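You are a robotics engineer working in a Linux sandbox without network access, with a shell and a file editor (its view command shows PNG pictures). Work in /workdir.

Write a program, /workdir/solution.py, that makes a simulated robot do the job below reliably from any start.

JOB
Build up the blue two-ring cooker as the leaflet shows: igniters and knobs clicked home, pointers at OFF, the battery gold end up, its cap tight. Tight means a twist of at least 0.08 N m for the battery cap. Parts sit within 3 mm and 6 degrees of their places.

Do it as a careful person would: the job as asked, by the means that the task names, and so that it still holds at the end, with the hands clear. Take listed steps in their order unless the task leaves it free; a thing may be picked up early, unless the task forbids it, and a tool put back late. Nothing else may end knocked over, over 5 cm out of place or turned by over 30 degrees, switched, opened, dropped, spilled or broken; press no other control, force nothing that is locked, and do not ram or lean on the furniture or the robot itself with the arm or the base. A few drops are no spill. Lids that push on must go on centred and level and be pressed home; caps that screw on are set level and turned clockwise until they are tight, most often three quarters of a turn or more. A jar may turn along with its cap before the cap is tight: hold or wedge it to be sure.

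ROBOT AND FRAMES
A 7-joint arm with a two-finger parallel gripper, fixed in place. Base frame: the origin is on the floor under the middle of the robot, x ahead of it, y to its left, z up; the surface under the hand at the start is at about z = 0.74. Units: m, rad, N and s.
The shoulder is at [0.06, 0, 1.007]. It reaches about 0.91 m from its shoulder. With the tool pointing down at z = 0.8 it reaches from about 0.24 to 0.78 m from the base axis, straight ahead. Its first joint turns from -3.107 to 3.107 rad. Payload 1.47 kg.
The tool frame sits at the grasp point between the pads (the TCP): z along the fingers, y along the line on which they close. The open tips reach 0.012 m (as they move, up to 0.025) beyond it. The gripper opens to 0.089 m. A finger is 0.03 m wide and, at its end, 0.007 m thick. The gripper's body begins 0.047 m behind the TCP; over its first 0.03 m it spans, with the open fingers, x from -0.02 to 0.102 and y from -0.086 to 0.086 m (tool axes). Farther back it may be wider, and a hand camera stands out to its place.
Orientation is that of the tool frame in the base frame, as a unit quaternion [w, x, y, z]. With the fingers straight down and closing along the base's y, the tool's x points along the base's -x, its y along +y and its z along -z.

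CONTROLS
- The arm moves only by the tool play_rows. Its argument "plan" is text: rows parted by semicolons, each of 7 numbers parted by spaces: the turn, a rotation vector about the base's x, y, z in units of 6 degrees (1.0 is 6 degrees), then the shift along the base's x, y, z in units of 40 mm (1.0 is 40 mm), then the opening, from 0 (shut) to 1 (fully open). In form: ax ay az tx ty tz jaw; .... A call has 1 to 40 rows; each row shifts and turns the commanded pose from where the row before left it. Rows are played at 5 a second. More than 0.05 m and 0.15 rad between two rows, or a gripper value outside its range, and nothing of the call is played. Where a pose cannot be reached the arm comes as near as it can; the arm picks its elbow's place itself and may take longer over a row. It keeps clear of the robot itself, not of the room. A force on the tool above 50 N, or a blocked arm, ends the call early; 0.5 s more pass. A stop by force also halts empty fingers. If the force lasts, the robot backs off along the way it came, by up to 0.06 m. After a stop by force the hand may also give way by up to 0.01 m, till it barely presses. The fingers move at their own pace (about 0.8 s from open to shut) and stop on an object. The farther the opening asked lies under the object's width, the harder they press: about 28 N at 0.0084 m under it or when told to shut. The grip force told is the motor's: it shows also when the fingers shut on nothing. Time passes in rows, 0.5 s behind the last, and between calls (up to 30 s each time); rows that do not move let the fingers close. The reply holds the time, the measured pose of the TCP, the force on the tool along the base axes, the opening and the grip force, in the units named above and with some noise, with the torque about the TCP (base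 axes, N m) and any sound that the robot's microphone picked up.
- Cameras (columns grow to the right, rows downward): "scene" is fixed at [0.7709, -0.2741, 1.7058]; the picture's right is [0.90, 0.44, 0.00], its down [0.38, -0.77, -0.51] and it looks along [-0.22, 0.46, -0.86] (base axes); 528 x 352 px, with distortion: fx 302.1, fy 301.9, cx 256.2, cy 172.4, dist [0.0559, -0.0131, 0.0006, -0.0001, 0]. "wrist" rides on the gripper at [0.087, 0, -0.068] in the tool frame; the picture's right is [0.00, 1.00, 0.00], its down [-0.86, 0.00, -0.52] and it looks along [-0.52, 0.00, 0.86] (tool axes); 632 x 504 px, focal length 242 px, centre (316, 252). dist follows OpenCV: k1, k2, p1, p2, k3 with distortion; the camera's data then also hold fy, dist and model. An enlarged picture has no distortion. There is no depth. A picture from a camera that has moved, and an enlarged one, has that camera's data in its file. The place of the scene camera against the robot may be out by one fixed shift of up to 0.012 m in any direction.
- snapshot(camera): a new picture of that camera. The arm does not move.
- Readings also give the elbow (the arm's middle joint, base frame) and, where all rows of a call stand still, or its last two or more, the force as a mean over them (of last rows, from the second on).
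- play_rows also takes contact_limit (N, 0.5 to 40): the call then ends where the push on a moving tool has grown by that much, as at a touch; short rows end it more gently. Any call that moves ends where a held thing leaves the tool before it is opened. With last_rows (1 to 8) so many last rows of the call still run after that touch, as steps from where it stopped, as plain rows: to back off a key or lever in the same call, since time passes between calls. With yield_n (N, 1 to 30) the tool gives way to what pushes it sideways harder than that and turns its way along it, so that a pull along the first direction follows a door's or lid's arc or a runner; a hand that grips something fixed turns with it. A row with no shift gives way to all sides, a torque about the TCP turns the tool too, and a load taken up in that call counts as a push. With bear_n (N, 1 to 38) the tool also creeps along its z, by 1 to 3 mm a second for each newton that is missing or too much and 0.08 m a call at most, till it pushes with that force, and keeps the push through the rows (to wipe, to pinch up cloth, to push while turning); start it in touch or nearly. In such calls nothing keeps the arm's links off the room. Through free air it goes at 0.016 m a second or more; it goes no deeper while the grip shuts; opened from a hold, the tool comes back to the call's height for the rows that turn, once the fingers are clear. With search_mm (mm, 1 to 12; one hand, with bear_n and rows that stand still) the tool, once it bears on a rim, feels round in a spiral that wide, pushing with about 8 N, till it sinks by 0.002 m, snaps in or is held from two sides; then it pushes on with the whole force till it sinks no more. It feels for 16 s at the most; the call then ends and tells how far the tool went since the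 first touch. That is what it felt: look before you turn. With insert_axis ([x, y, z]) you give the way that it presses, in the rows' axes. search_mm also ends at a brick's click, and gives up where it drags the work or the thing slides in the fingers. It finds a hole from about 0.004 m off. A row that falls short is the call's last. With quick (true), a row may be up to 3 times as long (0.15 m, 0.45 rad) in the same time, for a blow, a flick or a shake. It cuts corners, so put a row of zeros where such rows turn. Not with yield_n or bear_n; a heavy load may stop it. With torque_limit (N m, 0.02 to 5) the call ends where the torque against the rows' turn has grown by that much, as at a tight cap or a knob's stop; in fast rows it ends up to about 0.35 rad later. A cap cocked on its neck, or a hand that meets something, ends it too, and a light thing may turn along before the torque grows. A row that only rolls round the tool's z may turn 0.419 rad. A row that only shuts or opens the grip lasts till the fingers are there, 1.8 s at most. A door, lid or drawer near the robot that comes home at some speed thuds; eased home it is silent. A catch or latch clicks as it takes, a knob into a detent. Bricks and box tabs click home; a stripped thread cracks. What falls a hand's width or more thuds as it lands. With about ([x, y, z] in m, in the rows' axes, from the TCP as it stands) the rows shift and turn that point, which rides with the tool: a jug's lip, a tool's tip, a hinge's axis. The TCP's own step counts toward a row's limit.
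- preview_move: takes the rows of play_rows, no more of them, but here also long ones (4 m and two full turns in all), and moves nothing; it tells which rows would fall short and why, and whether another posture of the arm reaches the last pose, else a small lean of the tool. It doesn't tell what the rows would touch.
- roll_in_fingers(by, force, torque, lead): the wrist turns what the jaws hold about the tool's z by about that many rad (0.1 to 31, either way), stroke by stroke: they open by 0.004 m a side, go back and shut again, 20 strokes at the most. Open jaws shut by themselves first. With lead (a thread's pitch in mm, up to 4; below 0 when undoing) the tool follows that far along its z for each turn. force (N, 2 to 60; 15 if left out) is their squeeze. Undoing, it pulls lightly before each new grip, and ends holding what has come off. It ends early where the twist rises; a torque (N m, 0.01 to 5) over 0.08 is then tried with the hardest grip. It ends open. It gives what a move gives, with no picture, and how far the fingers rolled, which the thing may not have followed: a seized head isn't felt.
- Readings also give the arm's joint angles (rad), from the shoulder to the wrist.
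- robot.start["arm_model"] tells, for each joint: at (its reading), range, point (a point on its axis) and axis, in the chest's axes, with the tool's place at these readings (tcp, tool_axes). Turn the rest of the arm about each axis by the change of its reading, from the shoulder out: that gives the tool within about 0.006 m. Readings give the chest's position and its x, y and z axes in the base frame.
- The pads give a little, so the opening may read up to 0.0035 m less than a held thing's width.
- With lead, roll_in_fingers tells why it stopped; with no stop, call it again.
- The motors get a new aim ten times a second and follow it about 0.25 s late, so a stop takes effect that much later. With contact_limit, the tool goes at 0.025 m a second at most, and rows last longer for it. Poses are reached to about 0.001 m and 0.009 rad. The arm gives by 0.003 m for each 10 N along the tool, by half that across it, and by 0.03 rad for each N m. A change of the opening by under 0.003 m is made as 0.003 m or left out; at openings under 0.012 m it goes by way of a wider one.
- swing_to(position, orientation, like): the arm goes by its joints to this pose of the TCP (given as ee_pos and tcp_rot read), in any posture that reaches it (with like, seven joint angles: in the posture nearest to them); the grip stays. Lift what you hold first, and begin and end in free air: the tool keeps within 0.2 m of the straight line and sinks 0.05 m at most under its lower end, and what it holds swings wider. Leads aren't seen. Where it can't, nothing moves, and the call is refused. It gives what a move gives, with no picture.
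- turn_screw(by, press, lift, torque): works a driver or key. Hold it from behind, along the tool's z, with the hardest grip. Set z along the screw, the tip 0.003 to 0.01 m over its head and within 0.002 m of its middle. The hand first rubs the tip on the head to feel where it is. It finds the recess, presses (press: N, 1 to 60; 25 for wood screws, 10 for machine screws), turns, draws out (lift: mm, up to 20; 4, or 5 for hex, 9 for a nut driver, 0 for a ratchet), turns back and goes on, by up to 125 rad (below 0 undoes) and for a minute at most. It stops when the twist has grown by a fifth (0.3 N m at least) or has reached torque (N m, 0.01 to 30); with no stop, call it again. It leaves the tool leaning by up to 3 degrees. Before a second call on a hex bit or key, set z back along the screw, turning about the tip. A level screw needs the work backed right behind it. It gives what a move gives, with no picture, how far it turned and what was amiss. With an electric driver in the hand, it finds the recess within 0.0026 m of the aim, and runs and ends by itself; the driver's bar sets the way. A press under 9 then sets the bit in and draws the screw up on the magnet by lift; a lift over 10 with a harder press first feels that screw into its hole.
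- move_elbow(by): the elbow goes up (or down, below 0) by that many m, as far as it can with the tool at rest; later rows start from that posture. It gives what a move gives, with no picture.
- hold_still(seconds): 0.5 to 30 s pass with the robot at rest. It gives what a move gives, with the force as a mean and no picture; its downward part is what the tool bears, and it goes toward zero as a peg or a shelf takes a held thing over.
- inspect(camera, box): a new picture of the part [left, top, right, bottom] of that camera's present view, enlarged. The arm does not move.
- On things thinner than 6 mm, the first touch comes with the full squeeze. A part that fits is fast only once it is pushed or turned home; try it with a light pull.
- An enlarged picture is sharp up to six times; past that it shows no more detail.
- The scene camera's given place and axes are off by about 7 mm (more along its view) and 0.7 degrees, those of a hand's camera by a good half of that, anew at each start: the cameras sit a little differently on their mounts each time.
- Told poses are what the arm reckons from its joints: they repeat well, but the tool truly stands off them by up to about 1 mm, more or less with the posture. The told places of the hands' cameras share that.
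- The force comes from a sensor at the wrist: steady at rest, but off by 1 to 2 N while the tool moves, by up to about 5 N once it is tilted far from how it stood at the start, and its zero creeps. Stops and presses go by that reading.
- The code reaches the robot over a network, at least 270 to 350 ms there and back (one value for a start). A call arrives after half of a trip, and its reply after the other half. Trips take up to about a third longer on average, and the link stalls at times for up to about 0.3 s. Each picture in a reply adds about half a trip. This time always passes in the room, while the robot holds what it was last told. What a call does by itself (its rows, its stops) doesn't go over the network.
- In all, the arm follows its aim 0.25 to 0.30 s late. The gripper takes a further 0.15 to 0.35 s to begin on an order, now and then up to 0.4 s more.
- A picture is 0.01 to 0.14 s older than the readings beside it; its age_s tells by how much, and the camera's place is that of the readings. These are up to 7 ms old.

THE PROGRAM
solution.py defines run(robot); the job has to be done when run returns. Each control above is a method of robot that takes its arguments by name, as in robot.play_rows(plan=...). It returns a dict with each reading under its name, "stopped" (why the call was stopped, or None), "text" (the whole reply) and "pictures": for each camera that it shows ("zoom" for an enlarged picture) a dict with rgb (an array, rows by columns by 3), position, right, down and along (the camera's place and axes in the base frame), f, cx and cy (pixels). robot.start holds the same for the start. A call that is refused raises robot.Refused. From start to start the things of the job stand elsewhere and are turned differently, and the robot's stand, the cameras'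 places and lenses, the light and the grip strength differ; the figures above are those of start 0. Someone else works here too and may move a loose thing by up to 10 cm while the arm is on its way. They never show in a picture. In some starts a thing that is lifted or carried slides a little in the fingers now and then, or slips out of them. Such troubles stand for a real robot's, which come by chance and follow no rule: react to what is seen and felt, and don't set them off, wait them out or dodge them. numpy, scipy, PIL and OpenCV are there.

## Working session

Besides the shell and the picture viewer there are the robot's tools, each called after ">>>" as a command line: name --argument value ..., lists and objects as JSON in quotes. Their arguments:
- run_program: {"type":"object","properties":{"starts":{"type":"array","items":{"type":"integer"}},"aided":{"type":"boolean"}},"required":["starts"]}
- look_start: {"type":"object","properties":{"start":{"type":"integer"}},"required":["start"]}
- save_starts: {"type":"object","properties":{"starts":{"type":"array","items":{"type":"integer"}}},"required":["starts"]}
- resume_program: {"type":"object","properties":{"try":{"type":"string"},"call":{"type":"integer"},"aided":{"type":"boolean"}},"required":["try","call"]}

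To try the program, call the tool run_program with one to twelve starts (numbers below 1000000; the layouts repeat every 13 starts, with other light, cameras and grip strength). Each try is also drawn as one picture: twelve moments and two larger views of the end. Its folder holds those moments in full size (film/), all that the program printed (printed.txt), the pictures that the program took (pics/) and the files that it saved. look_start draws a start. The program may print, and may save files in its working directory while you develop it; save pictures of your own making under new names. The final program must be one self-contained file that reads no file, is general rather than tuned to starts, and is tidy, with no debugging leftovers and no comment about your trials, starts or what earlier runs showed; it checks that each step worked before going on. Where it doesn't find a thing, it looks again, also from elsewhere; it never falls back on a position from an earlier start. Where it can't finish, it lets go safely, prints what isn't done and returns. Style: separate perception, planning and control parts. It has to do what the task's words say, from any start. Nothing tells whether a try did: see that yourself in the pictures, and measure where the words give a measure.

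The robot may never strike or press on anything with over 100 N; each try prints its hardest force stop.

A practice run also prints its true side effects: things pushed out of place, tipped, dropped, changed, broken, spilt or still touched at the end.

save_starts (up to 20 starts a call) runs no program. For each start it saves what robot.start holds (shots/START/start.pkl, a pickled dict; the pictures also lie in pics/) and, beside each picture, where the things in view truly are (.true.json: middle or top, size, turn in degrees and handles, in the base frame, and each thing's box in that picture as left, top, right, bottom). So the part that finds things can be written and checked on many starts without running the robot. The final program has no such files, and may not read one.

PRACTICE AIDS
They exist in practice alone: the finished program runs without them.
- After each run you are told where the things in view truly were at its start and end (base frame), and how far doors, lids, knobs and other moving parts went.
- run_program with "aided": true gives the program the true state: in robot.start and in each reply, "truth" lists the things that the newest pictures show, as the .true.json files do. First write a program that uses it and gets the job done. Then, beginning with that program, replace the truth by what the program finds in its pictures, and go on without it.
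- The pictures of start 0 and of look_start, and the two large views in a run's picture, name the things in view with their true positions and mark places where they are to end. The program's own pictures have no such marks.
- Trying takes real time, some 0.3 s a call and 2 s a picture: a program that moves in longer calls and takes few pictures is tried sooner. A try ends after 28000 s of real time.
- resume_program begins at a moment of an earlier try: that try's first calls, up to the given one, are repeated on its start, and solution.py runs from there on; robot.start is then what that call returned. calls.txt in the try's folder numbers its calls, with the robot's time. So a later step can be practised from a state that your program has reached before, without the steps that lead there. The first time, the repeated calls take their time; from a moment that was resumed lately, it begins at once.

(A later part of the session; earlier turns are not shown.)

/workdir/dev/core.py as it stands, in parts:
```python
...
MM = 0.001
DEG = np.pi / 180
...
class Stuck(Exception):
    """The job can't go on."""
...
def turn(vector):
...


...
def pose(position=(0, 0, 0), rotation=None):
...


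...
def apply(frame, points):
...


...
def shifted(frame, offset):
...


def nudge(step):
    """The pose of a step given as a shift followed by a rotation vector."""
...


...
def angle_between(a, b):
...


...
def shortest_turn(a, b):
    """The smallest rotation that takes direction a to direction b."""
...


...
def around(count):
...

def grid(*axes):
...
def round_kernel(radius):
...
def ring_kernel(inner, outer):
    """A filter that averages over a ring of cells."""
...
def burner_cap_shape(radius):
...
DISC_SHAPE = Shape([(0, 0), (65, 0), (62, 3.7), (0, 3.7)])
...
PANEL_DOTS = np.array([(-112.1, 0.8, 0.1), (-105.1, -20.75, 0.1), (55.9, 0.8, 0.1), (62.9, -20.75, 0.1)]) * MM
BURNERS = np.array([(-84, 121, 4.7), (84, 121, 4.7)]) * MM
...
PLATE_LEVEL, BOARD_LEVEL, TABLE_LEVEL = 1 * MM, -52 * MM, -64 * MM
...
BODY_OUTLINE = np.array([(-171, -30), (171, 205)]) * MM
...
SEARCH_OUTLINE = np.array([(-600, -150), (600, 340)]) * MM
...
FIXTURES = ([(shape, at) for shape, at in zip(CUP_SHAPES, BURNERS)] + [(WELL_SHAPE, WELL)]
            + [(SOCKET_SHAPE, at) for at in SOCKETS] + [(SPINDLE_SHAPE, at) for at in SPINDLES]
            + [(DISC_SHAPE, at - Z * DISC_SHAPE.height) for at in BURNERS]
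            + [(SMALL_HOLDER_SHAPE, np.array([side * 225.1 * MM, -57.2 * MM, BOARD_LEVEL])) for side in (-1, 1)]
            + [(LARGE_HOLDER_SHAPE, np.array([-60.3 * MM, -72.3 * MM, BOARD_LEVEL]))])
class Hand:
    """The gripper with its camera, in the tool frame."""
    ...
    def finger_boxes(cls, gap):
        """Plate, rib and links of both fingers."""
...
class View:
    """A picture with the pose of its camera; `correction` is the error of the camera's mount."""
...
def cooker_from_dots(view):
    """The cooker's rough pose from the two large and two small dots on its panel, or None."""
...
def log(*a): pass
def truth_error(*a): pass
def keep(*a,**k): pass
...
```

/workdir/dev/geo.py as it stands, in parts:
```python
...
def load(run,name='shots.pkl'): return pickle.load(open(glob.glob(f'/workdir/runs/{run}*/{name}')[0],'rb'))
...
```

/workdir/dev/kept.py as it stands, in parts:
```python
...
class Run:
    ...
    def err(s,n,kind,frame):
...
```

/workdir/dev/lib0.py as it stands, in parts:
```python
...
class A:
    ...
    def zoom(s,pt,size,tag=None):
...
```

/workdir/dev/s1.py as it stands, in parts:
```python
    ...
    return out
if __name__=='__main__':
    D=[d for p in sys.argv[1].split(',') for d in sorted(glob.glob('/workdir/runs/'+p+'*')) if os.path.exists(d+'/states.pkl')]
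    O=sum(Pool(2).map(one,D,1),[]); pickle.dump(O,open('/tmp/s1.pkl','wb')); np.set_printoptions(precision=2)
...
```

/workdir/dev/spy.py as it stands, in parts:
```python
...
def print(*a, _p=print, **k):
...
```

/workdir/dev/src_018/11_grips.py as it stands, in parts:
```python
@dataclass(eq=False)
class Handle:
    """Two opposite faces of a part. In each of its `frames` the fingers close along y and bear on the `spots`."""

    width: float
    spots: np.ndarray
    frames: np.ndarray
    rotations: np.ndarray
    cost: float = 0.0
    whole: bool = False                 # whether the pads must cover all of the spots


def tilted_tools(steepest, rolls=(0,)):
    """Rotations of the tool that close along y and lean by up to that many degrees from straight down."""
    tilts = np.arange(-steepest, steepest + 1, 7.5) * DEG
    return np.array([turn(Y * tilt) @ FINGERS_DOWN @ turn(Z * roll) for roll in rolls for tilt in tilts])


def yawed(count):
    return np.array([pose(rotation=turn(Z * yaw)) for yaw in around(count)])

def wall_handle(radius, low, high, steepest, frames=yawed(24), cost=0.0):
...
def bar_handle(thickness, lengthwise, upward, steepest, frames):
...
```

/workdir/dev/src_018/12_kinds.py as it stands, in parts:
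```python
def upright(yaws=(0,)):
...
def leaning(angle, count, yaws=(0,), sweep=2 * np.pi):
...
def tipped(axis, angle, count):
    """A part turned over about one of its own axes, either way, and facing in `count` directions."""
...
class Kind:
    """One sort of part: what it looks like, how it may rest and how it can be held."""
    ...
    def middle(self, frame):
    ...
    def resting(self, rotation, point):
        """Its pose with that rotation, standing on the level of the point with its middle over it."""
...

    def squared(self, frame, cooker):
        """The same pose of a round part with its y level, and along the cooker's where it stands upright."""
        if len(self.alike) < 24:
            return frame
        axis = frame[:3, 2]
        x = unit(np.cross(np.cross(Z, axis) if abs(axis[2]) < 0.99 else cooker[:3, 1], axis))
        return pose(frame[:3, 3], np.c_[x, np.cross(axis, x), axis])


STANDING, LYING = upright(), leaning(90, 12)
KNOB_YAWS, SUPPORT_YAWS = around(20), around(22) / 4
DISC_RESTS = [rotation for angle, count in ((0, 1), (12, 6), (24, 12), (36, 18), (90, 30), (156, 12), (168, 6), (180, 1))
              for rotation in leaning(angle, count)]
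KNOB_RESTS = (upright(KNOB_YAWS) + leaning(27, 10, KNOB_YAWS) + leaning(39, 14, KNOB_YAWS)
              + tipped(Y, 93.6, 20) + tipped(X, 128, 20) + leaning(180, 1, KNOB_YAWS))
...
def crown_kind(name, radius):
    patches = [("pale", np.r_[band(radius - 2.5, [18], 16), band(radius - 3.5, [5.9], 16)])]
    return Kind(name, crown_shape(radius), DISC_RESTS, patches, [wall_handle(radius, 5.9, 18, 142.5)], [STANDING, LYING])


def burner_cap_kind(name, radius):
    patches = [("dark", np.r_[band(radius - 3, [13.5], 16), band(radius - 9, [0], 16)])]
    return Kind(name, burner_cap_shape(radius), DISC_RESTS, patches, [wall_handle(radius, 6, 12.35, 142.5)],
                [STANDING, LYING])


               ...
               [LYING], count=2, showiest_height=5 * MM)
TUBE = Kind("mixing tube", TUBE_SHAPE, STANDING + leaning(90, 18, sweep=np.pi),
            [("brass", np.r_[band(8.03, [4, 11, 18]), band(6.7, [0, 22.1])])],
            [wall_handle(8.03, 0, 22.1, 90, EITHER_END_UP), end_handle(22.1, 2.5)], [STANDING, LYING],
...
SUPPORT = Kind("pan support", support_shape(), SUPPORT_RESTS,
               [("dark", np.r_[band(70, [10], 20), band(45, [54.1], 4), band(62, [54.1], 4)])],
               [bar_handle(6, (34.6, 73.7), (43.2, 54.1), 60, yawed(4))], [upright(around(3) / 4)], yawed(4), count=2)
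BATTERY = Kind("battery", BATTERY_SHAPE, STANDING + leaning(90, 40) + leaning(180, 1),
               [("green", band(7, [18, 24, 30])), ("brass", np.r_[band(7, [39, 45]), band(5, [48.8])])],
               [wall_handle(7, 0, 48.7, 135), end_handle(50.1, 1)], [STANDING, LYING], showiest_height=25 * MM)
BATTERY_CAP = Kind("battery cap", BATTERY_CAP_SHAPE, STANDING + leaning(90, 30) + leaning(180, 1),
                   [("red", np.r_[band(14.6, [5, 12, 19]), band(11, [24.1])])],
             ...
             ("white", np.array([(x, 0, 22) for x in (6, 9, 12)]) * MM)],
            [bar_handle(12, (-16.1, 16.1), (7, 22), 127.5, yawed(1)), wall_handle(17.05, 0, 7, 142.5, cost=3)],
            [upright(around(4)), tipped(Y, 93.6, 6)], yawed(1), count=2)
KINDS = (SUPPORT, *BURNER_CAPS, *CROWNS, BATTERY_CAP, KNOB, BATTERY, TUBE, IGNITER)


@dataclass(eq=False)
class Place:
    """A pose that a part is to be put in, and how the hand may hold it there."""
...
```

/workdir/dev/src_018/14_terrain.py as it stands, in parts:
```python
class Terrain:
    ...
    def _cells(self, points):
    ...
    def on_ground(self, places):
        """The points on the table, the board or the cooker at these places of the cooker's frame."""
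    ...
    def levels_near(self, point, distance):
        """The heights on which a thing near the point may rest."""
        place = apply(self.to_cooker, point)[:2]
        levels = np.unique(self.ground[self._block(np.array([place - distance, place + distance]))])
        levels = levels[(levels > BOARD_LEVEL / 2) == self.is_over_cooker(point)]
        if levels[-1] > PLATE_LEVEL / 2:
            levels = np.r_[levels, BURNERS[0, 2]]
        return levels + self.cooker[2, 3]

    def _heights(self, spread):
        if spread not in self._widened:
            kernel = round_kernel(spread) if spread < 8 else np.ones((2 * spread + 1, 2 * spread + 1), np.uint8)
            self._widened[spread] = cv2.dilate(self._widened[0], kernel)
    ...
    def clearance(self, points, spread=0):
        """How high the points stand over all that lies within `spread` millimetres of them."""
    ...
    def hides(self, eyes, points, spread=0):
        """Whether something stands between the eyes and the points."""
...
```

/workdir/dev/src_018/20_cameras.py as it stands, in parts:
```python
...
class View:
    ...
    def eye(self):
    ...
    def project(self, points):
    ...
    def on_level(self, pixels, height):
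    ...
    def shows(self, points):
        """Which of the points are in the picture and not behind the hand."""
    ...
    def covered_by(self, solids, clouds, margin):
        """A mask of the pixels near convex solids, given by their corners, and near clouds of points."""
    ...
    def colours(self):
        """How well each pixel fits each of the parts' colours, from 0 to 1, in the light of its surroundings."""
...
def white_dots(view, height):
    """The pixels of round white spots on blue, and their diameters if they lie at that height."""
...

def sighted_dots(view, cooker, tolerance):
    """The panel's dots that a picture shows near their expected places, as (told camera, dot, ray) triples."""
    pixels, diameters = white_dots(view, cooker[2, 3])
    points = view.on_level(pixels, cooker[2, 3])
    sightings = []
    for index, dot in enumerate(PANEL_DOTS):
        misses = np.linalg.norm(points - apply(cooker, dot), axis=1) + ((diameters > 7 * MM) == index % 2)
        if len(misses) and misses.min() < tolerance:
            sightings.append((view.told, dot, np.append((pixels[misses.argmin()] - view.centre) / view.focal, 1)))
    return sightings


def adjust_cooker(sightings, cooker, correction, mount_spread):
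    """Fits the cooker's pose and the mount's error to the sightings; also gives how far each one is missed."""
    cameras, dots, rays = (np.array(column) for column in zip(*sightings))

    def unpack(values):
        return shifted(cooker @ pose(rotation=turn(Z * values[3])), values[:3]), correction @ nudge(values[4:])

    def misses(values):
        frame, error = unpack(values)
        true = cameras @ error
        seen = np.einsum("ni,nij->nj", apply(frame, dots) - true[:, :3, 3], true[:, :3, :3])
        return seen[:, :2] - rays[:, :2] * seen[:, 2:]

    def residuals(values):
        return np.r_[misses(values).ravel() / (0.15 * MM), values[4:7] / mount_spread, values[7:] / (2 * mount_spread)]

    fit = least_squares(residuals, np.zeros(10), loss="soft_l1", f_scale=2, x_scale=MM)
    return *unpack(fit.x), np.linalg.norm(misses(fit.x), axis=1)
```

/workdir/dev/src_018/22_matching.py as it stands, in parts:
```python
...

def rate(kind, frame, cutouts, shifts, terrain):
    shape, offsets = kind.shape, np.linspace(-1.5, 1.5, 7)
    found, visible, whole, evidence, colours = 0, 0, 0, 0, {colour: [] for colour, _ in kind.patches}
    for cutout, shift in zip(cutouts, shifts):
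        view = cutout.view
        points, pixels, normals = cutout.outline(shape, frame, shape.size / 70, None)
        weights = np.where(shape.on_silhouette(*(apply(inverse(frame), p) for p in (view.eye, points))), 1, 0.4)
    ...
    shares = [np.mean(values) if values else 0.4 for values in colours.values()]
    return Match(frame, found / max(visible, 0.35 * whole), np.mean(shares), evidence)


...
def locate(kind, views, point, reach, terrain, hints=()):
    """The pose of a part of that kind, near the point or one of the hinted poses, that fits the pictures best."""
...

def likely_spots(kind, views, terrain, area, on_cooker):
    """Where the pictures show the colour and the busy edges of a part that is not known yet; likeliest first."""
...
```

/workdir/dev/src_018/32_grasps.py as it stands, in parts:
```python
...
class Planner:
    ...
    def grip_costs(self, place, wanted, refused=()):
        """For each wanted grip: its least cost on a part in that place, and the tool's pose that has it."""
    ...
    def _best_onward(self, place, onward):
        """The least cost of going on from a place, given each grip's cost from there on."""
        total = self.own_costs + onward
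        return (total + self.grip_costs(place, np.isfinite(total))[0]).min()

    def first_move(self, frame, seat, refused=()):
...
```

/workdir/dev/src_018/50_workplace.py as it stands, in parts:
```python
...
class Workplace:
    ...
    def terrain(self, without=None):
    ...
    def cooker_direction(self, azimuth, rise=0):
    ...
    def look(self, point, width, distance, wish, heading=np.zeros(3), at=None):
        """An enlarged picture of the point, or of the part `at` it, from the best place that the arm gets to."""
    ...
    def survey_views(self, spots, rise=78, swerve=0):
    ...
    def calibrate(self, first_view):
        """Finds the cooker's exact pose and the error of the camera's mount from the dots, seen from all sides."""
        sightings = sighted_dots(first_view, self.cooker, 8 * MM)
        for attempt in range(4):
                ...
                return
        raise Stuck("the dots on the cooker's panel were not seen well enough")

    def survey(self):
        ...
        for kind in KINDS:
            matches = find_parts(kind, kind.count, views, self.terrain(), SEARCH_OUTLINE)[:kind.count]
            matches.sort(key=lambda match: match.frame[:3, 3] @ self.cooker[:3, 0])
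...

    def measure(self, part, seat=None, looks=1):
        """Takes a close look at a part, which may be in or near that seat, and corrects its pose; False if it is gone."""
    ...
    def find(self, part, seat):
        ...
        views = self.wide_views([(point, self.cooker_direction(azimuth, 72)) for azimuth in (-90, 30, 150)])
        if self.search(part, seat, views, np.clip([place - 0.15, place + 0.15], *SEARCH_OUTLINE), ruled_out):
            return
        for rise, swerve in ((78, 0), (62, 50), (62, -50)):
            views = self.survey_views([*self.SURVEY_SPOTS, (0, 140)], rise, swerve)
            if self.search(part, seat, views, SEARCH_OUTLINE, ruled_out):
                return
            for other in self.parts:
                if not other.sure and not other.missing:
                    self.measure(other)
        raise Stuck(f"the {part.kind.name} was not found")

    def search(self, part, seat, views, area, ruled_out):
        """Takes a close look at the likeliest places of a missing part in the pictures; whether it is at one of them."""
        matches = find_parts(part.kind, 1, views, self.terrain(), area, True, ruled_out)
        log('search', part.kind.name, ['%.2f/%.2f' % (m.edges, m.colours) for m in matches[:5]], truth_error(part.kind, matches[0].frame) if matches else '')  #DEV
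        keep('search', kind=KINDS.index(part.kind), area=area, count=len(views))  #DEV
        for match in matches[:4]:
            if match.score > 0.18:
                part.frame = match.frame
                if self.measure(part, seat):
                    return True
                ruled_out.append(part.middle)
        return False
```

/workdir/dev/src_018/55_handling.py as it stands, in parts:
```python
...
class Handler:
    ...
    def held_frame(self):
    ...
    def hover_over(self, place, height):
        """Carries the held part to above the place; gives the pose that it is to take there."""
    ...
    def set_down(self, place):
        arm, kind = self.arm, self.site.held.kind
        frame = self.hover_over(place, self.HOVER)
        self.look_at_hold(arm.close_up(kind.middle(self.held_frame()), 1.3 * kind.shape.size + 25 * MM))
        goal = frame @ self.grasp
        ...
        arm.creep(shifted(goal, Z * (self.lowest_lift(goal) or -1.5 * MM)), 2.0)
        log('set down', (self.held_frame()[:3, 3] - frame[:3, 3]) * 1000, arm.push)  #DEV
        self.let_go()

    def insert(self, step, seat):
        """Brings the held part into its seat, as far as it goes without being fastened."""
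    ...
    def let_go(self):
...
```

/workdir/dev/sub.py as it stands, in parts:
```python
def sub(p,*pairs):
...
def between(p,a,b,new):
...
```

```bash
cd /workdir/dev; python3 - <<'E'
from sub import *
# --- calibration: pair the dots twice
between('20_cameras.py','def sighted_dots(','def adjust_cooker(','''def sighted_dots(view, cooker, correction, tolerance):
    """The panel's dots that a picture shows near their expected places, as (told camera, dot, ray) triples."""
    view.camera = view.told @ correction
    pixels, diameters = white_dots(view, cooker[2, 3])
    points = view.on_level(pixels, cooker[2, 3])
    sightings = []
    for index, dot in enumerate(PANEL_DOTS):
        misses = np.linalg.norm(points - apply(cooker, dot), axis=1) + ((diameters > 7 * MM) == index % 2)
        if len(misses) and misses.min() < tolerance:
            sightings.append((view.told, dot, np.append((pixels[misses.argmin()] - view.centre) / view.focal, 1)))
    return sightings


''')
between('20_cameras.py','def adjust_cooker(',None,'''def adjust_cooker(sightings, cooker):
    """Fits the cooker's pose and the mount's error to the sightings; also gives how far each one is missed."""
    cameras, dots, rays = (np.array(column) for column in zip(*sightings))

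    def unpack(values):
        return shifted(cooker @ pose(rotation=turn(Z * values[3])), values[:3]), nudge(values[4:])

    def misses(values):
        frame, error = unpack(values)
        true = cameras @ error
        seen = np.einsum("ni,nij->nj", apply(frame, dots) - true[:, :3, 3], true[:, :3, :3])
        return seen[:, :2] - rays[:, :2] * seen[:, 2:]

    def residuals(values):
        return np.r_[misses(values).ravel() / (0.15 * MM), values[4:7] / (5 * MM), values[7:] / 0.01]

    fit = least_squares(residuals, np.zeros(10), loss="soft_l1", f_scale=2, x_scale=MM)
    return *unpack(fit.x), np.linalg.norm(misses(fit.x), axis=1)


def calibration(views, cooker):
    """The cooker's pose, the mount's error and the number of sightings that agree, starting from a rough pose."""
    correction, misses = np.eye(4), np.zeros(0)
    for tolerance in (35 * MM, 10 * MM, 3 * MM):
        sightings = [sighting for view in views for sighting in sighted_dots(view, cooker, correction, tolerance)]
        if sightings:
            cooker, correction, misses = adjust_cooker(sightings, cooker)
    return cooker, correction, np.sum(misses < MM)


''')
between('50_workplace.py','        sightings = sighted_dots(first_view','        raise Stuck("the dots','''        views = [first_view]
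        for attempt in range(4):
            for (x, y), azimuth, rise, distance, heading in self.CALIBRATION_VIEWS:
                wanted = self.cooker_direction(azimuth + 35 * attempt, rise)
                views.append(self.look(apply(self.cooker, [x * MM, y * MM, 0]), 1.35 * distance, distance,
                                       lambda directions: 2 * angle_between(directions, wanted),
                                       0.5 * self.cooker_direction(heading)))
            self.cooker, correction, agreeing = calibration([view for view in views if view], self.cooker)
            if agreeing >= 25:
                self.arm.correction = correction
                log('calibrated', len(views), agreeing, correction[:3, 3] * 1000, self.cooker[:3, 3] * 1000)  #DEV
                return
''')
# --- matches: the main colour decides whether it is the part, all colours which way it lies
between('22_matching.py','@dataclass\nclass Match:','def rate(','''@dataclass
class Match:
    """A part's pose, with the shares of its outline and of its main colour that the pictures bear out."""

    frame: np.ndarray
    edges: float
    colours: float
    weight: float = 0.0                 # how much it explains; ranks poses in the same pictures

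    @property
    def score(self):
        """Ranks matches at different places."""
        return self.edges * (0.5 + min(self.colours, 0.6))

    @property
    def convincing(self):
        return self.edges > 0.44 and self.colours > 0.25 or self.edges > 0.53 and self.colours > 0.1


''')
sub('22_matching.py',
("""    return Match(frame, found / max(visible, 0.35 * whole), np.mean(shares), evidence)
""","""    weight = max(evidence, 0) * (1 + min(np.mean(shares), 0.6))
    return Match(frame, found / max(visible, 0.35 * whole), shares[0], weight)
"""))
between('22_matching.py','def likely_spots(',None,'''def likely_spots(kind, views, terrain, area, ignored):
    """Where the pictures show the colour and the busy edges of a part that is not known yet; likeliest first.

    `ignored` names what is passed over: the "cooker" and the known parts, only the "parts", or "nothing".
    """
    cell = 2 * MM
    axes = [np.arange(low, high, cell) for low, high in area.T]
    ground = terrain.on_ground(grid(*axes)).reshape(len(axes[0]), len(axes[1]), 3)
    piled = -terrain.clearance(ground)
    points = ground + Z * (piled + kind.showiest_height)[..., None]
    radius = round(kind.shape.radius / cell)
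    inner = ring_kernel(radius - 4 if kind is SUPPORT else 0, radius + 1)
    outer = ring_kernel(radius + 3, radius + 8)
    body = [apply(terrain.cooker, grid(*BODY_OUTLINE.T, [BOARD_LEVEL, 0]))] if ignored == "cooker" else []
    parts = [apply(frame, shape.cloud) for shape, frame in terrain.things if ignored != "nothing" or shape is kind.shape]
    fixtures = [apply(terrain.cooker, shape.sparse + at) for shape, at in FIXTURES
                if ignored != "nothing" and shape is not DISC_SHAPE]
    total, weight = np.zeros(piled.shape), np.zeros(piled.shape)
    for view in views:
        fingers = [apply(view.tool, grid(*box.T)) for box in Hand.finger_boxes(view.gap)[[0, 1, 4, 5]]]
        free = ~view.covered_by(fingers + body, parts, 3 * MM)
        layers = [free, free * sum(view.colours[colour] for colour, _ in kind.patches if colour != "white"),
                  view.detail(free & ~view.covered_by([], fixtures, 2.5 * MM))]
        pixels = view.project(points).astype(np.float32)
        seen, colour, detail = cv2.split(cv2.remap(cv2.blur(np.float32(np.dstack(layers)), (3, 3)), pixels, None,
                                                   cv2.INTER_LINEAR))
        standing_out = cv2.filter2D(colour, -1, inner) - cv2.filter2D(colour, -1, outer)
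        seen = cv2.filter2D(seen, -1, inner) ** 2
        total += seen * (np.maximum(standing_out, 0) + 0.15) * (cv2.filter2D(detail, -1, inner) + 0.003)
        weight += seen
    likeness = np.float32(total / (weight + 0.5))
    peaks = (likeness == cv2.dilate(likeness, round_kernel(max(8, radius // 2)))) & (likeness > 0.001)
    peaks[:, 0] = False
    peaks &= piled < 45 * MM
    return points[peaks][np.argsort(-likeness[peaks])]


def find_parts(kind, count, views, terrain, area, ignored, ruled_out=()):
    """Matches of that kind in the area of the cooker's frame, best first; it stops at `count` good ones."""
    matches = []
    spots = [spot for spot in likely_spots(kind, views, terrain, area, ignored)
             if all(np.linalg.norm((spot - other)[:2]) > 12 * MM for other in ruled_out)]
    for spot in spots[:6 + 2 * count]:
        good = [view for view in views if view.shows(spot[None])[0] and not terrain.hides(view.eye, spot[None])[0]]
        good.sort(key=lambda view: np.abs(view.project(spot) / view.size - 0.5).max())
        if good and all(np.linalg.norm((spot - kind.middle(other.frame))[:2]) > kind.shape.radius for other in matches):
            matches.append(locate(kind, good[:2], spot, 6 * MM + 0.3 * kind.shape.height, terrain))
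            matches.sort(key=lambda match: -match.score)
            if len(matches) >= count and matches[count - 1].score > 0.6:
                break
    return matches


''')
sub('14_terrain.py',
("""        if levels[-1] > PLATE_LEVEL / 2:
            levels = np.r_[levels, BURNERS[0, 2]]
        return levels + self.cooker[2, 3]
""","""        if levels[-1] > PLATE_LEVEL / 2:
            levels = np.r_[levels, BURNERS[0, 2]]
        top = self._heights(0)[self._cells(place)]
        if top > levels[-1] + 3 * MM:
            levels = np.r_[levels, top]
        return levels + self.cooker[2, 3]
"""))
between('50_workplace.py','        if self.search(part, seat, views, np.clip(',None,'''        if self.search(part, seat, views, np.clip([place - 0.15, place + 0.15], *SEARCH_OUTLINE), ruled_out):
            return
        for rise, swerve in ((78, 0), (62, 50), (62, -50), (70, 130)):
            views = self.survey_views([*self.SURVEY_SPOTS, (-84, 140), (84, 140)], rise, swerve)
            if self.search(part, seat, views, SEARCH_OUTLINE, ruled_out):
                return
            unsure = [other for other in self.parts if not other.sure and not other.missing]
            if not all([self.measure(other) for other in unsure]):
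                ruled_out.clear()
        raise Stuck(f"the {part.kind.name} was not found")

    def search(self, part, seat, views, area, ruled_out):
        """Takes a close look at the likeliest places of a missing part in the pictures; whether it is at one of them."""
        for ignored, tries in (("parts", 3), ("nothing", 2)):
            matches = find_parts(part.kind, 1, views, self.terrain(), area, ignored, ruled_out)
            log('search', part.kind.name, ['%.2f/%.2f' % (m.edges, m.colours) for m in matches[:5]], truth_error(part.kind, matches[0].frame) if matches else '')  #DEV
            keep('search', kind=KINDS.index(part.kind), area=area, count=len(views))  #DEV
            for match in [match for match in matches if match.score > 0.18 and match.colours > 0.02][:tries]:
                part.frame = match.frame
                if self.measure(part, seat):
                    return True
                ruled_out.append(part.middle)
        return False


''')
sub('50_workplace.py',("self.terrain(), SEARCH_OUTLINE)[:kind.count]",'self.terrain(), SEARCH_OUTLINE, "cooker")[:kind.count]'))
# --- kinds
sub('12_kinds.py',
("""    def squared(self, frame, cooker):""",'''    def settled(self, frame):
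        """Where it comes to rest when it is let go in that pose: from a lean it drops back onto its foot."""
        if not 20 * DEG < angle_between(frame[:3, 2], Z) < 70 * DEG:
            return frame
        points = apply(frame, self.shape.sparse)
        hinge = points[points[:, 2].argmin()]
        dropped = pose(hinge, shortest_turn(frame[:3, 2], Z)) @ pose(-hinge) @ frame
        return self.resting(dropped[:3, :3], np.r_[self.middle(dropped)[:2], hinge[2]])

    def squared(self, frame, cooker):'''),
("""STANDING, LYING = upright(), leaning(90, 12)
""","""STANDING, LYING, OVERTURNED = upright(), leaning(90, 12), leaning(180, 1)
"""),
("""DISC_RESTS = [rotation for angle, count in ((0, 1), (12, 6), (24, 12), (36, 18), (90, 30), (156, 12), (168, 6), (180, 1))
              for rotation in leaning(angle, count)]
""","""DISC_RESTS = STANDING + OVERTURNED + [rotation for angle, count in ((12, 6), (24, 12), (36, 18), (60, 24), (90, 30),
                                                                    (156, 12), (168, 6))
                                      for rotation in leaning(angle, count)]
DISC_LAYOVERS = [STANDING, leaning(60, 12), OVERTURNED]
"""),
("""[wall_handle(radius, 5.9, 18, 142.5)], [STANDING, LYING])""","""[wall_handle(radius, 5.9, 18, 142.5)], DISC_LAYOVERS)"""),
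("""    return Kind(name, burner_cap_shape(radius), DISC_RESTS, patches, [wall_handle(radius, 6, 12.35, 142.5)],
                [STANDING, LYING])
""","""    return Kind(name, burner_cap_shape(radius), DISC_RESTS, patches, [wall_handle(radius, 6, 12.35, 142.5)],
                DISC_LAYOVERS)
"""),
("""STANDING + leaning(90, 18, sweep=np.pi),
""","""STANDING + leaning(30, 10) + leaning(55, 16) + leaning(90, 18, sweep=np.pi),
"""),
("STANDING + leaning(90, 40) + leaning(180, 1),","STANDING + leaning(90, 40) + OVERTURNED,"),
("STANDING + leaning(90, 30) + leaning(180, 1),","STANDING + leaning(90, 30) + OVERTURNED,"),
("""            [bar_handle(12, (-16.1, 16.1), (7, 22), 127.5, yawed(1)), wall_handle(17.05, 0, 7, 142.5, cost=3)],
            [upright(around(4)), tipped(Y, 93.6, 6)], yawed(1), count=2)
""","""            [bar_handle(12, (-16.1, 16.1), (7, 22), 127.5, yawed(1)),
             *[wall_handle(17.05, 0, 7, 142.5, frame[None], cost=3) for frame in yawed(4)[1::2]]],
            [upright(around(4)), tipped(X, 45, 4) + tipped(Y, 45, 4), tipped(X, 128, 4) + tipped(Y, 93.6, 4)],
            yawed(1), count=2)
"""))
sub('32_grasps.py',
("""        total = self.own_costs + onward
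        return (total + self.grip_costs(place, np.isfinite(total))[0]).min()
""","""        total = self.own_costs + onward
        return (total + self.grip_costs(Place(self.kind.settled(place.frame)), np.isfinite(total))[0]).min()
"""))
sub('55_handling.py',
("""        log('set down', (self.held_frame()[:3, 3] - frame[:3, 3]) * 1000, arm.push)  #DEV
        self.let_go()
""","""        log('set down', (self.held_frame()[:3, 3] - frame[:3, 3]) * 1000, arm.push)  #DEV
        self.let_go()
        part.frame = kind.settled(part.frame)
"""),
("""        arm, kind = self.arm, self.site.held.kind
        frame = self.hover_over(place, self.HOVER)
""","""        arm, part, kind = self.arm, self.site.held, self.site.held.kind
        frame = self.hover_over(place, self.HOVER)
"""))
E
grep -n "def wall_handle" -A4 ../src/11_grips.py; cd ..; python3 dev/build.py; python3 dev/lint.py
```

```text
23:def wall_handle(radius, low, high, steepest, frames=yawed(24), cost=0.0):
24-    spots = grid([0], [0], spaced(low, high, 0.5)) * MM
25-    return Handle(2 * radius * MM, spots, frames, tilted_tools(steepest), cost)
26-
27-
built 2142 lines
undefined set()
unused {'run'}
long [1372, 1415, 2000]
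```

```bash
cd /workdir/dev; cat > c43.py <<'E'
from kept import *
import json
for d in sorted(glob.glob('/workdir/runs/01[78]*')):
    V=[]
    for f in sorted(glob.glob(d+'/pics/*zoom.json'),key=lambda f:int(os.path.basename(f).split('_')[0]))[:6]:
        j=json.load(open(f)); j['rgb']=cv2.imread(f[:-4]+'png')[...,::-1].copy(); V.append(View(j))
    C=cooker_from_dots(V[0])
    if C is None: print(d[-11:],'first view fails'); continue
    c,k,n=calibration(V,C); old=[l for l in open(d+'/log.txt') if 'calibrated' in l]
    print(d[-11:],'rough z %.0f'%(C[2,3]*1000),n,k[:3,3]*1000,c[:3,3]*1000,'|',old[0].strip()[5:] if old else '')
E
cat > se.py <<'E'
"""se.py RUN:n ...: re-runs kept searches."""
from kept import *
from multiprocessing import Pool
def one(a):
    r,n=a.split(':'); R=Run('/workdir/runs/'+r); k=[k for k in R.kept if k['tag']=='search' and k['n']==int(n)][0]; kind=KINDS[k['kind']]
    ns=[m for m in sorted(R.pics) if m<=int(n)][-k['count']:]; V=[R.view(m) for m in ns]; T=R.terrain(k); out=''
    for ig in ('parts','nothing'):
        t0=time.time(); ms=find_parts(kind,1,V,T,k['area'],ig)
        out+=f"{a} {kind.name} {ig} {time.time()-t0:.0f}s "+' '.join('%.2f/%.2f%s'%(m.edges,m.colours,'*'+R.err(ns[-1],kind,m.frame) if hit(R,ns[-1],kind,m.frame) else '') for m in ms[:5])+'\n'
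    return out
def hit(R,n,kind,f):
    e=R.err(n,kind,f); return e and np.linalg.norm(np.array(e[1:e.index(']')].split(),float))<9
if __name__=='__main__': print(*Pool(2).map(one,sys.argv[1:],1),sep='')
E
export OMP_NUM_THREADS=1 OPENBLAS_NUM_THREADS=1; python3 c43.py; python3 se.py 018_start43:422 018_start45:749 018_start46:349 018_start48:256 018_start39:238 018_start45:129
```

```text
017_start26 rough z 797 18 [ 1.  -0.4 -8.5] [490.  177.9 804.5] | calibrated 26 0.12 [ 1.1 -0.2 -8.5] [490.  177.8 804.4]
017_start27 rough z 804 16 [-0.5 -3.8 -3.1] [455.2 213.7 804.5] | calibrated 31 0.24 [-0.7 -3.7 -3. ] [455.3 213.7 804.3]
017_start28 rough z 803 14 [-0.8  2.9 -1.6] [489.6 247.1 805.9] | calibrated 28 0.14 [-0.9  2.7 -1.4] [489.6 247.2 805.5]
017_start29 rough z 811 16 [ 1.9 -2.6  5.9] [453.3 142.2 804.7] | calibrated 30 0.2 [ 1.9 -2.9  6.1] [453.4 142.2 804.4]
017_start30 rough z 810 15 [-2.2  0.4  7.4] [454.6 284.2 804.4] | calibrated 29 0.07 [-2.2  0.5  7.4] [454.6 284.2 804.4]
017_start31 rough z 805 15 [-1.1  2.2  1.3] [454.9 284.3 804.4] | calibrated 28 0.21 [-1.2  2.6  1.4] [454.9 284.4 804.4]
017_start32 rough z 804 15 [ 0.7 -2.3  0. ] [372.  -69.3 803.7] | calibrated 29 0.14 [ 0.6 -2.3 -0.4] [372.  -69.3 804. ]
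017_start33 rough z 799 17 [ 1.5 -0.8 -5.3] [560.1 177.7 803.4] | calibrated 31 0.14 [ 1.3 -1.  -5.3] [560.  177.8 803.4]
017_start35 rough z 811 15 [-3.   0.   7.4] [453.5 213.1 804.1] | calibrated 27 0.11 [-3.   0.1  7.3] [453.5 213.2 804.1]
017_start36 rough z 802 17 [ 1.7  0.3 -1.5] [ 371.3 -170.7  803.4] | calibrated 32 0.31 [ 1.7  0.4 -1.6] [ 371.4 -170.6  803.5]
017_start37 rough z 800 20 [ 3.4 -4.9 -8.7] [ 423.2 -169.6  804.4] | calibrated 32 0.14 [ 3.7 -5.3 -8.5] [ 423.4 -169.6  804.4]
017_start38 rough z 810 17 [ 3.5 -3.5  5.2] [525.2 214.7 803.9] | calibrated 30 0.14 [ 3.3 -3.2  5.1] [525.2 214.7 803.9]
018_start39 rough z 802 17 [-1.  -3.  -3.7] [490.1 177.2 803.9] | calibrated 30 0.18 [-1.2 -3.  -3.8] [490.1 177.1 804. ]
018_start40 rough z 803 15 [ 0.7  0.6 -3.2] [454.7 214.2 805.4] | calibrated 31 0.19 [ 0.6  0.4 -3. ] [454.7 214.3 805.2]
018_start41 rough z 804 15 [0.6 1.3 1.4] [489.7 248.9 804.1] | calibrated 29 0.18 [0.8 1.3 1.2] [489.7 248.7 804.2]
018_start42 rough z 813 15 [ 4.2  0.9 11.1] [453.3 142.9 804.5] | 
018_start43 rough z 803 14 [0.5 4.  0.6] [454.1 284.3 804.3] | calibrated 27 0.17 [0.5 3.8 0.3] [454.1 284.3 804.5]
018_start45 rough z 797 16 [-0.5  6.9 -4.8] [372.9 -69.8 804.3] | calibrated 27 0.13 [-0.6  6.6 -4.6] [372.9 -69.7 804.3]
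018_start46 rough z 802 17 [-1.4 -2.6 -4.1] [559.5 178.8 804.5] | calibrated 31 0.16 [-1.3 -2.6 -3.9] [559.4 178.9 804.4]
018_start47 rough z 802 15 [ 2.9  2.6 -1.5] [418.3 178.6 804.1] | calibrated 28 0.14 [ 2.9  2.6 -1.5] [418.3 178.6 804.1]
018_start48 rough z 807 15 [0.5 0.  2.6] [453.2 213.1 804.3] | calibrated 31 0.25 [ 0.5 -0.3  2.3] [453.3 213.1 804.8]
018_start49 rough z 803 19 [ 0.7 -3.9 -4.4] [ 372.4 -169.5  804.4] | calibrated 34 0.16 [ 0.6 -4.1 -4.6] [ 372.5 -169.4  804.6]
018_start50 rough z 801 19 [-0.7 -0.3 -4.1] [ 422.2 -169.8  804.3] | calibrated 34 0.19 [-0.7 -0.2 -4.2] [ 422.3 -169.8  804.3]
018_start51 rough z 804 18 [-0.5 -0.8 -0.5] [524.7 215.  804.9] | calibrated 32 0.29 [-0.5 -0.4 -0.3] [524.7 215.  804.6]
018_start43:422 small crown parts 8s 0.35/0.40 0.36/0.35*[-0.2 -0.7 -0.4] t91/90 0.29/0.40 0.16/0.40 0.13/0.40
018_start43:422 small crown nothing 8s 0.36/0.35*[-0.2 -0.7 -0.4] t91/90 0.29/0.47 0.29/0.40 0.22/0.40 0.19/0.40
018_start45:749 pan support parts 6s 0.64/0.74*[1.5 0.3 0.9] t0/0
018_start45:749 pan support nothing 5s 0.64/0.74*[1.5 0.3 0.9] t0/0
018_start46:349 mixing tube parts 4s 0.44/0.00 0.33/0.00 0.32/0.00 0.27/0.00 0.16/0.00
018_start46:349 mixing tube nothing 1s 0.69/0.66*[-1.2  1.  -1.1] t39/39
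018_start48:256 mixing tube parts 4s 0.47/0.00 0.35/0.00 0.32/0.00 0.25/0.00 0.25/0.00
018_start48:256 mixing tube nothing 4s 0.53/0.49*[-0.3 -0.7  1.3] t1/0 0.32/0.00 0.19/0.09 0.18/0.00 0.15/0.00
018_start39:238 igniter parts 4s 0.26/0.40 0.21/0.40 0.20/0.40 0.17/0.40 0.14/0.40
018_start39:238 igniter nothing 4s 0.26/0.40 0.21/0.40 0.20/0.33 0.17/0.40 0.13/0.68
018_start45:129 igniter parts 3s 0.44/0.40 0.39/0.40 0.20/0.40 0.16/0.40 0.12/0.40
018_start45:129 igniter nothing 3s 0.39/0.40 0.16/0.40 0.12/0.40 0.11/0.40 0.08/0.13
```

```bash
cd /workdir; ls; ls dev dev/src; wc -l dev/src/*; cat dev/src/50_workplace*
```

```text
dev
pics
runs
shots
solution.py
src
start0
dev:
a.png
b.png
build.py
c42.py
c43.py
cal.py
cams004.pkl
collect.py
core.py
data.py
drop.py
drops.py
dv.py
e1.py
e2.py
e3.py
e4.py
e5.py
e6.py
f2.py
fitdim.py
fith.py
geo.py
gt.pkl
h004.npy
h1.py
h2.py
h3.py
h4.py
h5.py
h6.py
kept.py
lib0.py
lint.py
m1.py
meas.py
mock.py
mont.py
ms.py
o1.py
o2.py
raw.py
rep.py
s1.py
scenes.png
se.py
show.py
spy.py
src_017
src_018
sub.py
sum.py
sv.py
t1.pkl
t1.py
t10.py
t2.py
t3.py
t4.pkl
t4.py
t5.py
t6.py
t7.py
t8.py
t9.py
t_close.py
truth.py
where.py
wrists.png
wrists2.pngls: cannot access 'dev/src': No such file or directory
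wc: 'dev/src/*': No such file or directory
cat: 'dev/src/50_workplace*': No such file or directory
```

```bash
cd /workdir; wc -l src/*; cat src/50_workplace*
```

```text
   130 src/00_base.py
   230 src/10_models.py
    78 src/11_grips.py
   169 src/12_kinds.py
    84 src/14_terrain.py
    61 src/15_kinematics.py
   218 src/20_cameras.py
   288 src/22_matching.py
    65 src/30_space.py
   134 src/32_grasps.py
   173 src/40_control.py
   219 src/50_workplace.py
   210 src/55_handling.py
   107 src/60_job.py
  2166 total
# ======================================================================================
# Control: carrying the camera about, and keeping track of what it has seen
# ======================================================================================

@dataclass(eq=False)
class Part:
    """A part and its last known pose; `sure` once close pictures have borne that out."""

    kind: Kind
    frame: np.ndarray
    missing: bool = False
    sure: bool = False
    mistakes: list = field(default_factory=list)    # where the hand went for it in vain

    @property
    def middle(self):
        return self.kind.middle(self.frame)


class Workplace:
    """What is known of the table, and the moves that carry the hand and its camera over it."""

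    SAFE_HEIGHT = 1.0
    CALIBRATION_VIEWS = (((0, -10), -90, 50, 0.21, 90), ((0, -10), 180, 55, 0.25, 180), ((0, -10), 0, 55, 0.25, 0),
                         ((-109, -10), -90, 75, 0.15, -90), ((60, -10), 90, 75, 0.15, 90))
    SURVEY_SPOTS = ((-420, 190), (-270, 170), (-420, -30), (-260, -40), (-90, -70), (90, -70), (260, -40), (420, -30),
                    (270, 170), (420, 190))

    def __init__(self, robot):
        self.arm = Arm(robot)
        self.kinematics = Kinematics(robot.start)
        self.start_views = [View(robot.start["pictures"][camera]) for camera in ("wrist", "scene")]
        self.cooker = None
        self.parts = []
        self.held = None
        self.load = np.zeros((0, 3))

    def terrain(self, without=None):
        present = [part for part in self.parts if not part.missing and part not in (without, self.held)]
        return Terrain(self.cooker, [(part.kind.shape, part.frame) for part in present])

    def space(self, without=None):
        return Space(self.kinematics, self.terrain(without))

    def cooker_direction(self, azimuth, rise=0):
        return self.cooker[:3, :3] @ direction_at(azimuth * DEG, rise * DEG)

    def travel(self, goal, joints, space):
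        """Takes the tool to the pose over all that is in the way; False where the robot can't get there."""
        arm = self.arm
        riders = np.vstack([Hand.outer_points(round(arm.gap, 3)), self.load])
        path = space.way(arm.tool, arm.joints, goal, joints, riders)
        if arm.can_follow(path):
            arm.follow(path, rest=1)
        if arm.miss(goal) > 8 * MM or abs(arm.joints - joints).max() > 1.0:
            return self.swing_over(goal, joints)
        return True

    def go_to(self, goal):
        space = self.space()
        return self.travel(goal, space.postures(goal[None])[0][0], space)

    def swing_over(self, goal, joints):
        """Goes up, swings by the joints into a posture like the given one, and comes down."""
        arm = self.arm
        for height in (self.SAFE_HEIGHT, self.SAFE_HEIGHT - 0.07):
            above = shifted(goal, Z * max(0, height - goal[2, 3]))
            (above_joints,), (reached,) = self.kinematics.solve(above[None], joints)
            if reached:
                arm.rise(max(0, height - arm.tool[2, 3]), arm.ROW_SHIFT)
                if arm.swing(above, above_joints) and arm.can_follow([goal]):
                    arm.follow([goal], rest=1)
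                    return arm.miss(goal) < 8 * MM
        return False

    def stand_clear(self):
        self.arm.rise(max(0, self.SAFE_HEIGHT - self.arm.tool[2, 3]), self.arm.ROW_SHIFT / 2)
        self.arm.open_to(Hand.OPEN)

    def look(self, point, width, distance, wish, heading=np.zeros(3), at=None):
        """An enlarged picture of the point, or of the part `at` it, from the best place that the arm gets to."""
        space, sight = self.space(), self.terrain(at)

        def costs(directions):
            return wish(directions) + 3.0 * sight.hides(point + distance * directions, point + 2 * MM * Z, 2)

        for goal, joints in space.lookouts(point, distance, self.arm.mount, self.arm.joints, costs, heading)[:4]:
            self.arm.jaw = 1.0
            if self.travel(goal, joints, space):
                return self.arm.close_up(point, width)
        return None

    def wide_views(self, aims):
        """Pictures of the surroundings of points, each taken as nearly as may be from a given direction."""
        views = [self.look(point, 0.38, 0.28, lambda directions: 2 * angle_between(directions, wanted))
                 for point, wanted in aims]
        return [view for view in views if view is not None]

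    def survey_views(self, spots, rise=78, swerve=0):
        return self.wide_views([(apply(self.cooker, [x * MM, y * MM, BOARD_LEVEL]),
                                 self.cooker_direction(np.degrees(np.arctan2(y - 90, x / 2)) + swerve, rise))
                                for x, y in spots])

    def close_ups(self, part, earlier=()):
        """Two pictures of a part from different sides, and from other sides than the earlier ones."""
        size, views = part.kind.shape.size, []

        def wish(directions):
            apart = [(weight, angle_between(directions, view.eye - part.middle))
                     for weight, taken in ((2, views), (1, earlier)) for view in taken]
            return (abs(angle_between(directions, Z) - 30 * DEG)
                    + sum(weight * np.maximum(0, 55 * DEG - angle) for weight, angle in apart))

        for _ in range(2):
            view = self.look(part.middle, 1.3 * size + 35 * MM, 0.15 + 0.4 * size, wish, at=part)
            if view is not None:
                views.append(view)
        return views

    def find_cooker(self):
        """Looks down on the blue patches of the first pictures, then all over the table, for the panel's dots."""
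        spots = [spot for spot in map(blue_spot, self.start_views) if spot is not None]
        spots += [0.5 * level_direction(azimuth) + Z * (TABLE_HEIGHT - TABLE_LEVEL)
                  for azimuth in (0, 0.7, -0.7, 1.4, -1.4)]
        for spot in spots:
            for _ in range(2):
                outward = unit((spot - self.kinematics.shoulder) * [1, 1, 0])
                rotation = turn(Z * np.arctan2(-outward[1], -outward[0])) @ FINGERS_DOWN
                goal = pose(spot + 0.22 * Z - 0.07 * outward, rotation)
                if not self.swing_over(goal, self.kinematics.solve(goal[None])[0][0]):
                    break
                view = self.arm.close_up(spot, 0.4)
                self.cooker = cooker_from_dots(view)
                if self.cooker is not None:
                    return view
                spot = blue_spot(self.arm.snapshot())
                if spot is None:
                    break
        raise Stuck("the cooker was not found")

    def calibrate(self, first_view):
        """Finds the cooker's exact pose and the error of the camera's mount from the dots, seen from all sides."""
        views = [first_view]
        for attempt in range(4):
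            for (x, y), azimuth, rise, distance, heading in self.CALIBRATION_VIEWS:
                wanted = self.cooker_direction(azimuth + 35 * attempt, rise)
                views.append(self.look(apply(self.cooker, [x * MM, y * MM, 0]), 1.35 * distance, distance,
                                       lambda directions: 2 * angle_between(directions, wanted),
                                       0.5 * self.cooker_direction(heading)))
            self.cooker, correction, agreeing = calibration([view for view in views if view], self.cooker)
            if agreeing >= 25:
                self.arm.correction = correction
                log('calibrated', len(views), agreeing, correction[:3, 3] * 1000, self.cooker[:3, 3] * 1000)  #DEV
                return
        raise Stuck("the dots on the cooker's panel were not seen well enough")

    def survey(self):
        """Notes where each part seems to be, from left to right."""
        views = self.survey_views(self.SURVEY_SPOTS)
        for kind in KINDS:
            matches = find_parts(kind, kind.count, views, self.terrain(), SEARCH_OUTLINE, "cooker")[:kind.count]
            matches.sort(key=lambda match: match.frame[:3, 3] @ self.cooker[:3, 0])
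            self.parts += [Part(kind, match.frame) for match in matches]
            self.parts += [Part(kind, self.cooker, missing=True) for _ in range(kind.count - len(matches))]

    def measure(self, part, seat=None, looks=1):
        """Takes a close look at a part, which may be in or near that seat, and corrects its pose; False if it is gone."""
        kind, terrain, earlier = part.kind, self.terrain(part), []
        near_seat = seat is not None and np.linalg.norm(kind.middle(seat) - part.middle) < 25 * MM
        was_sure, part.missing, part.sure = part.sure, False, False
        for _ in range(looks):
            views = self.close_ups(part, earlier)
            if not views:
                break
            match = locate(kind, views, part.middle, 10 * MM, terrain, [part.frame, seat] if near_seat else [part.frame])
            log('measure', kind.name, 'e %.2f c %.2f' % (match.edges, match.colours), 'moved', (kind.middle(match.frame) - part.middle) * 1000, truth_error(kind, match.frame))  #DEV
            keep('measure', kind=KINDS.index(kind), frame=part.frame, found=match.frame, seat=seat)  #DEV
            middle = kind.middle(match.frame)
            stayed = was_sure and np.linalg.norm(middle - part.middle) < 2.5 * MM
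            suspect = sum(np.linalg.norm(middle - spot) < 6 * MM for spot in part.mistakes) > 1
            if match.convincing and not suspect or match.edges > 0.5 and (match.convincing or stayed):
                part.frame, part.sure = kind.squared(match.frame, self.cooker), True
                return True
            earlier += views
        part.missing = True
        return False

    def find(self, part, seat):
        """Measures a part; if it has gone, looks for it nearby and then all over the table."""
        if not part.missing and self.measure(part, seat, looks=2):
            return
        place, ruled_out = apply(inverse(self.cooker), part.middle)[:2], []
        point = self.terrain().on_ground(place[None])[0]
        views = self.wide_views([(point, self.cooker_direction(azimuth, 72)) for azimuth in (-90, 30, 150)])
        if self.search(part, seat, views, np.clip([place - 0.15, place + 0.15], *SEARCH_OUTLINE), ruled_out):
            return
        for rise, swerve in ((78, 0), (62, 50), (62, -50), (70, 130)):
            views = self.survey_views([*self.SURVEY_SPOTS, (-84, 140), (84, 140)], rise, swerve)
            if self.search(part, seat, views, SEARCH_OUTLINE, ruled_out):
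                return
            unsure = [other for other in self.parts if not other.sure and not other.missing]
            if not all([self.measure(other) for other in unsure]):
                ruled_out.clear()
        raise Stuck(f"the {part.kind.name} was not found")

    def search(self, part, seat, views, area, ruled_out):
        """Takes a close look at the likeliest places of a missing part in the pictures; whether it is at one of them."""
        for ignored, tries in (("parts", 3), ("nothing", 2)):
            matches = find_parts(part.kind, 1, views, self.terrain(), area, ignored, ruled_out)
            log('search', part.kind.name, ['%.2f/%.2f' % (m.edges, m.colours) for m in matches[:5]], truth_error(part.kind, matches[0].frame) if matches else '')  #DEV
            keep('search', kind=KINDS.index(part.kind), area=area, count=len(views))  #DEV
            for match in [match for match in matches if match.score > 0.18 and match.colours > 0.02][:tries]:
                part.frame = match.frame
                if self.measure(part, seat):
                    return True
                ruled_out.append(part.middle)
        return False
```

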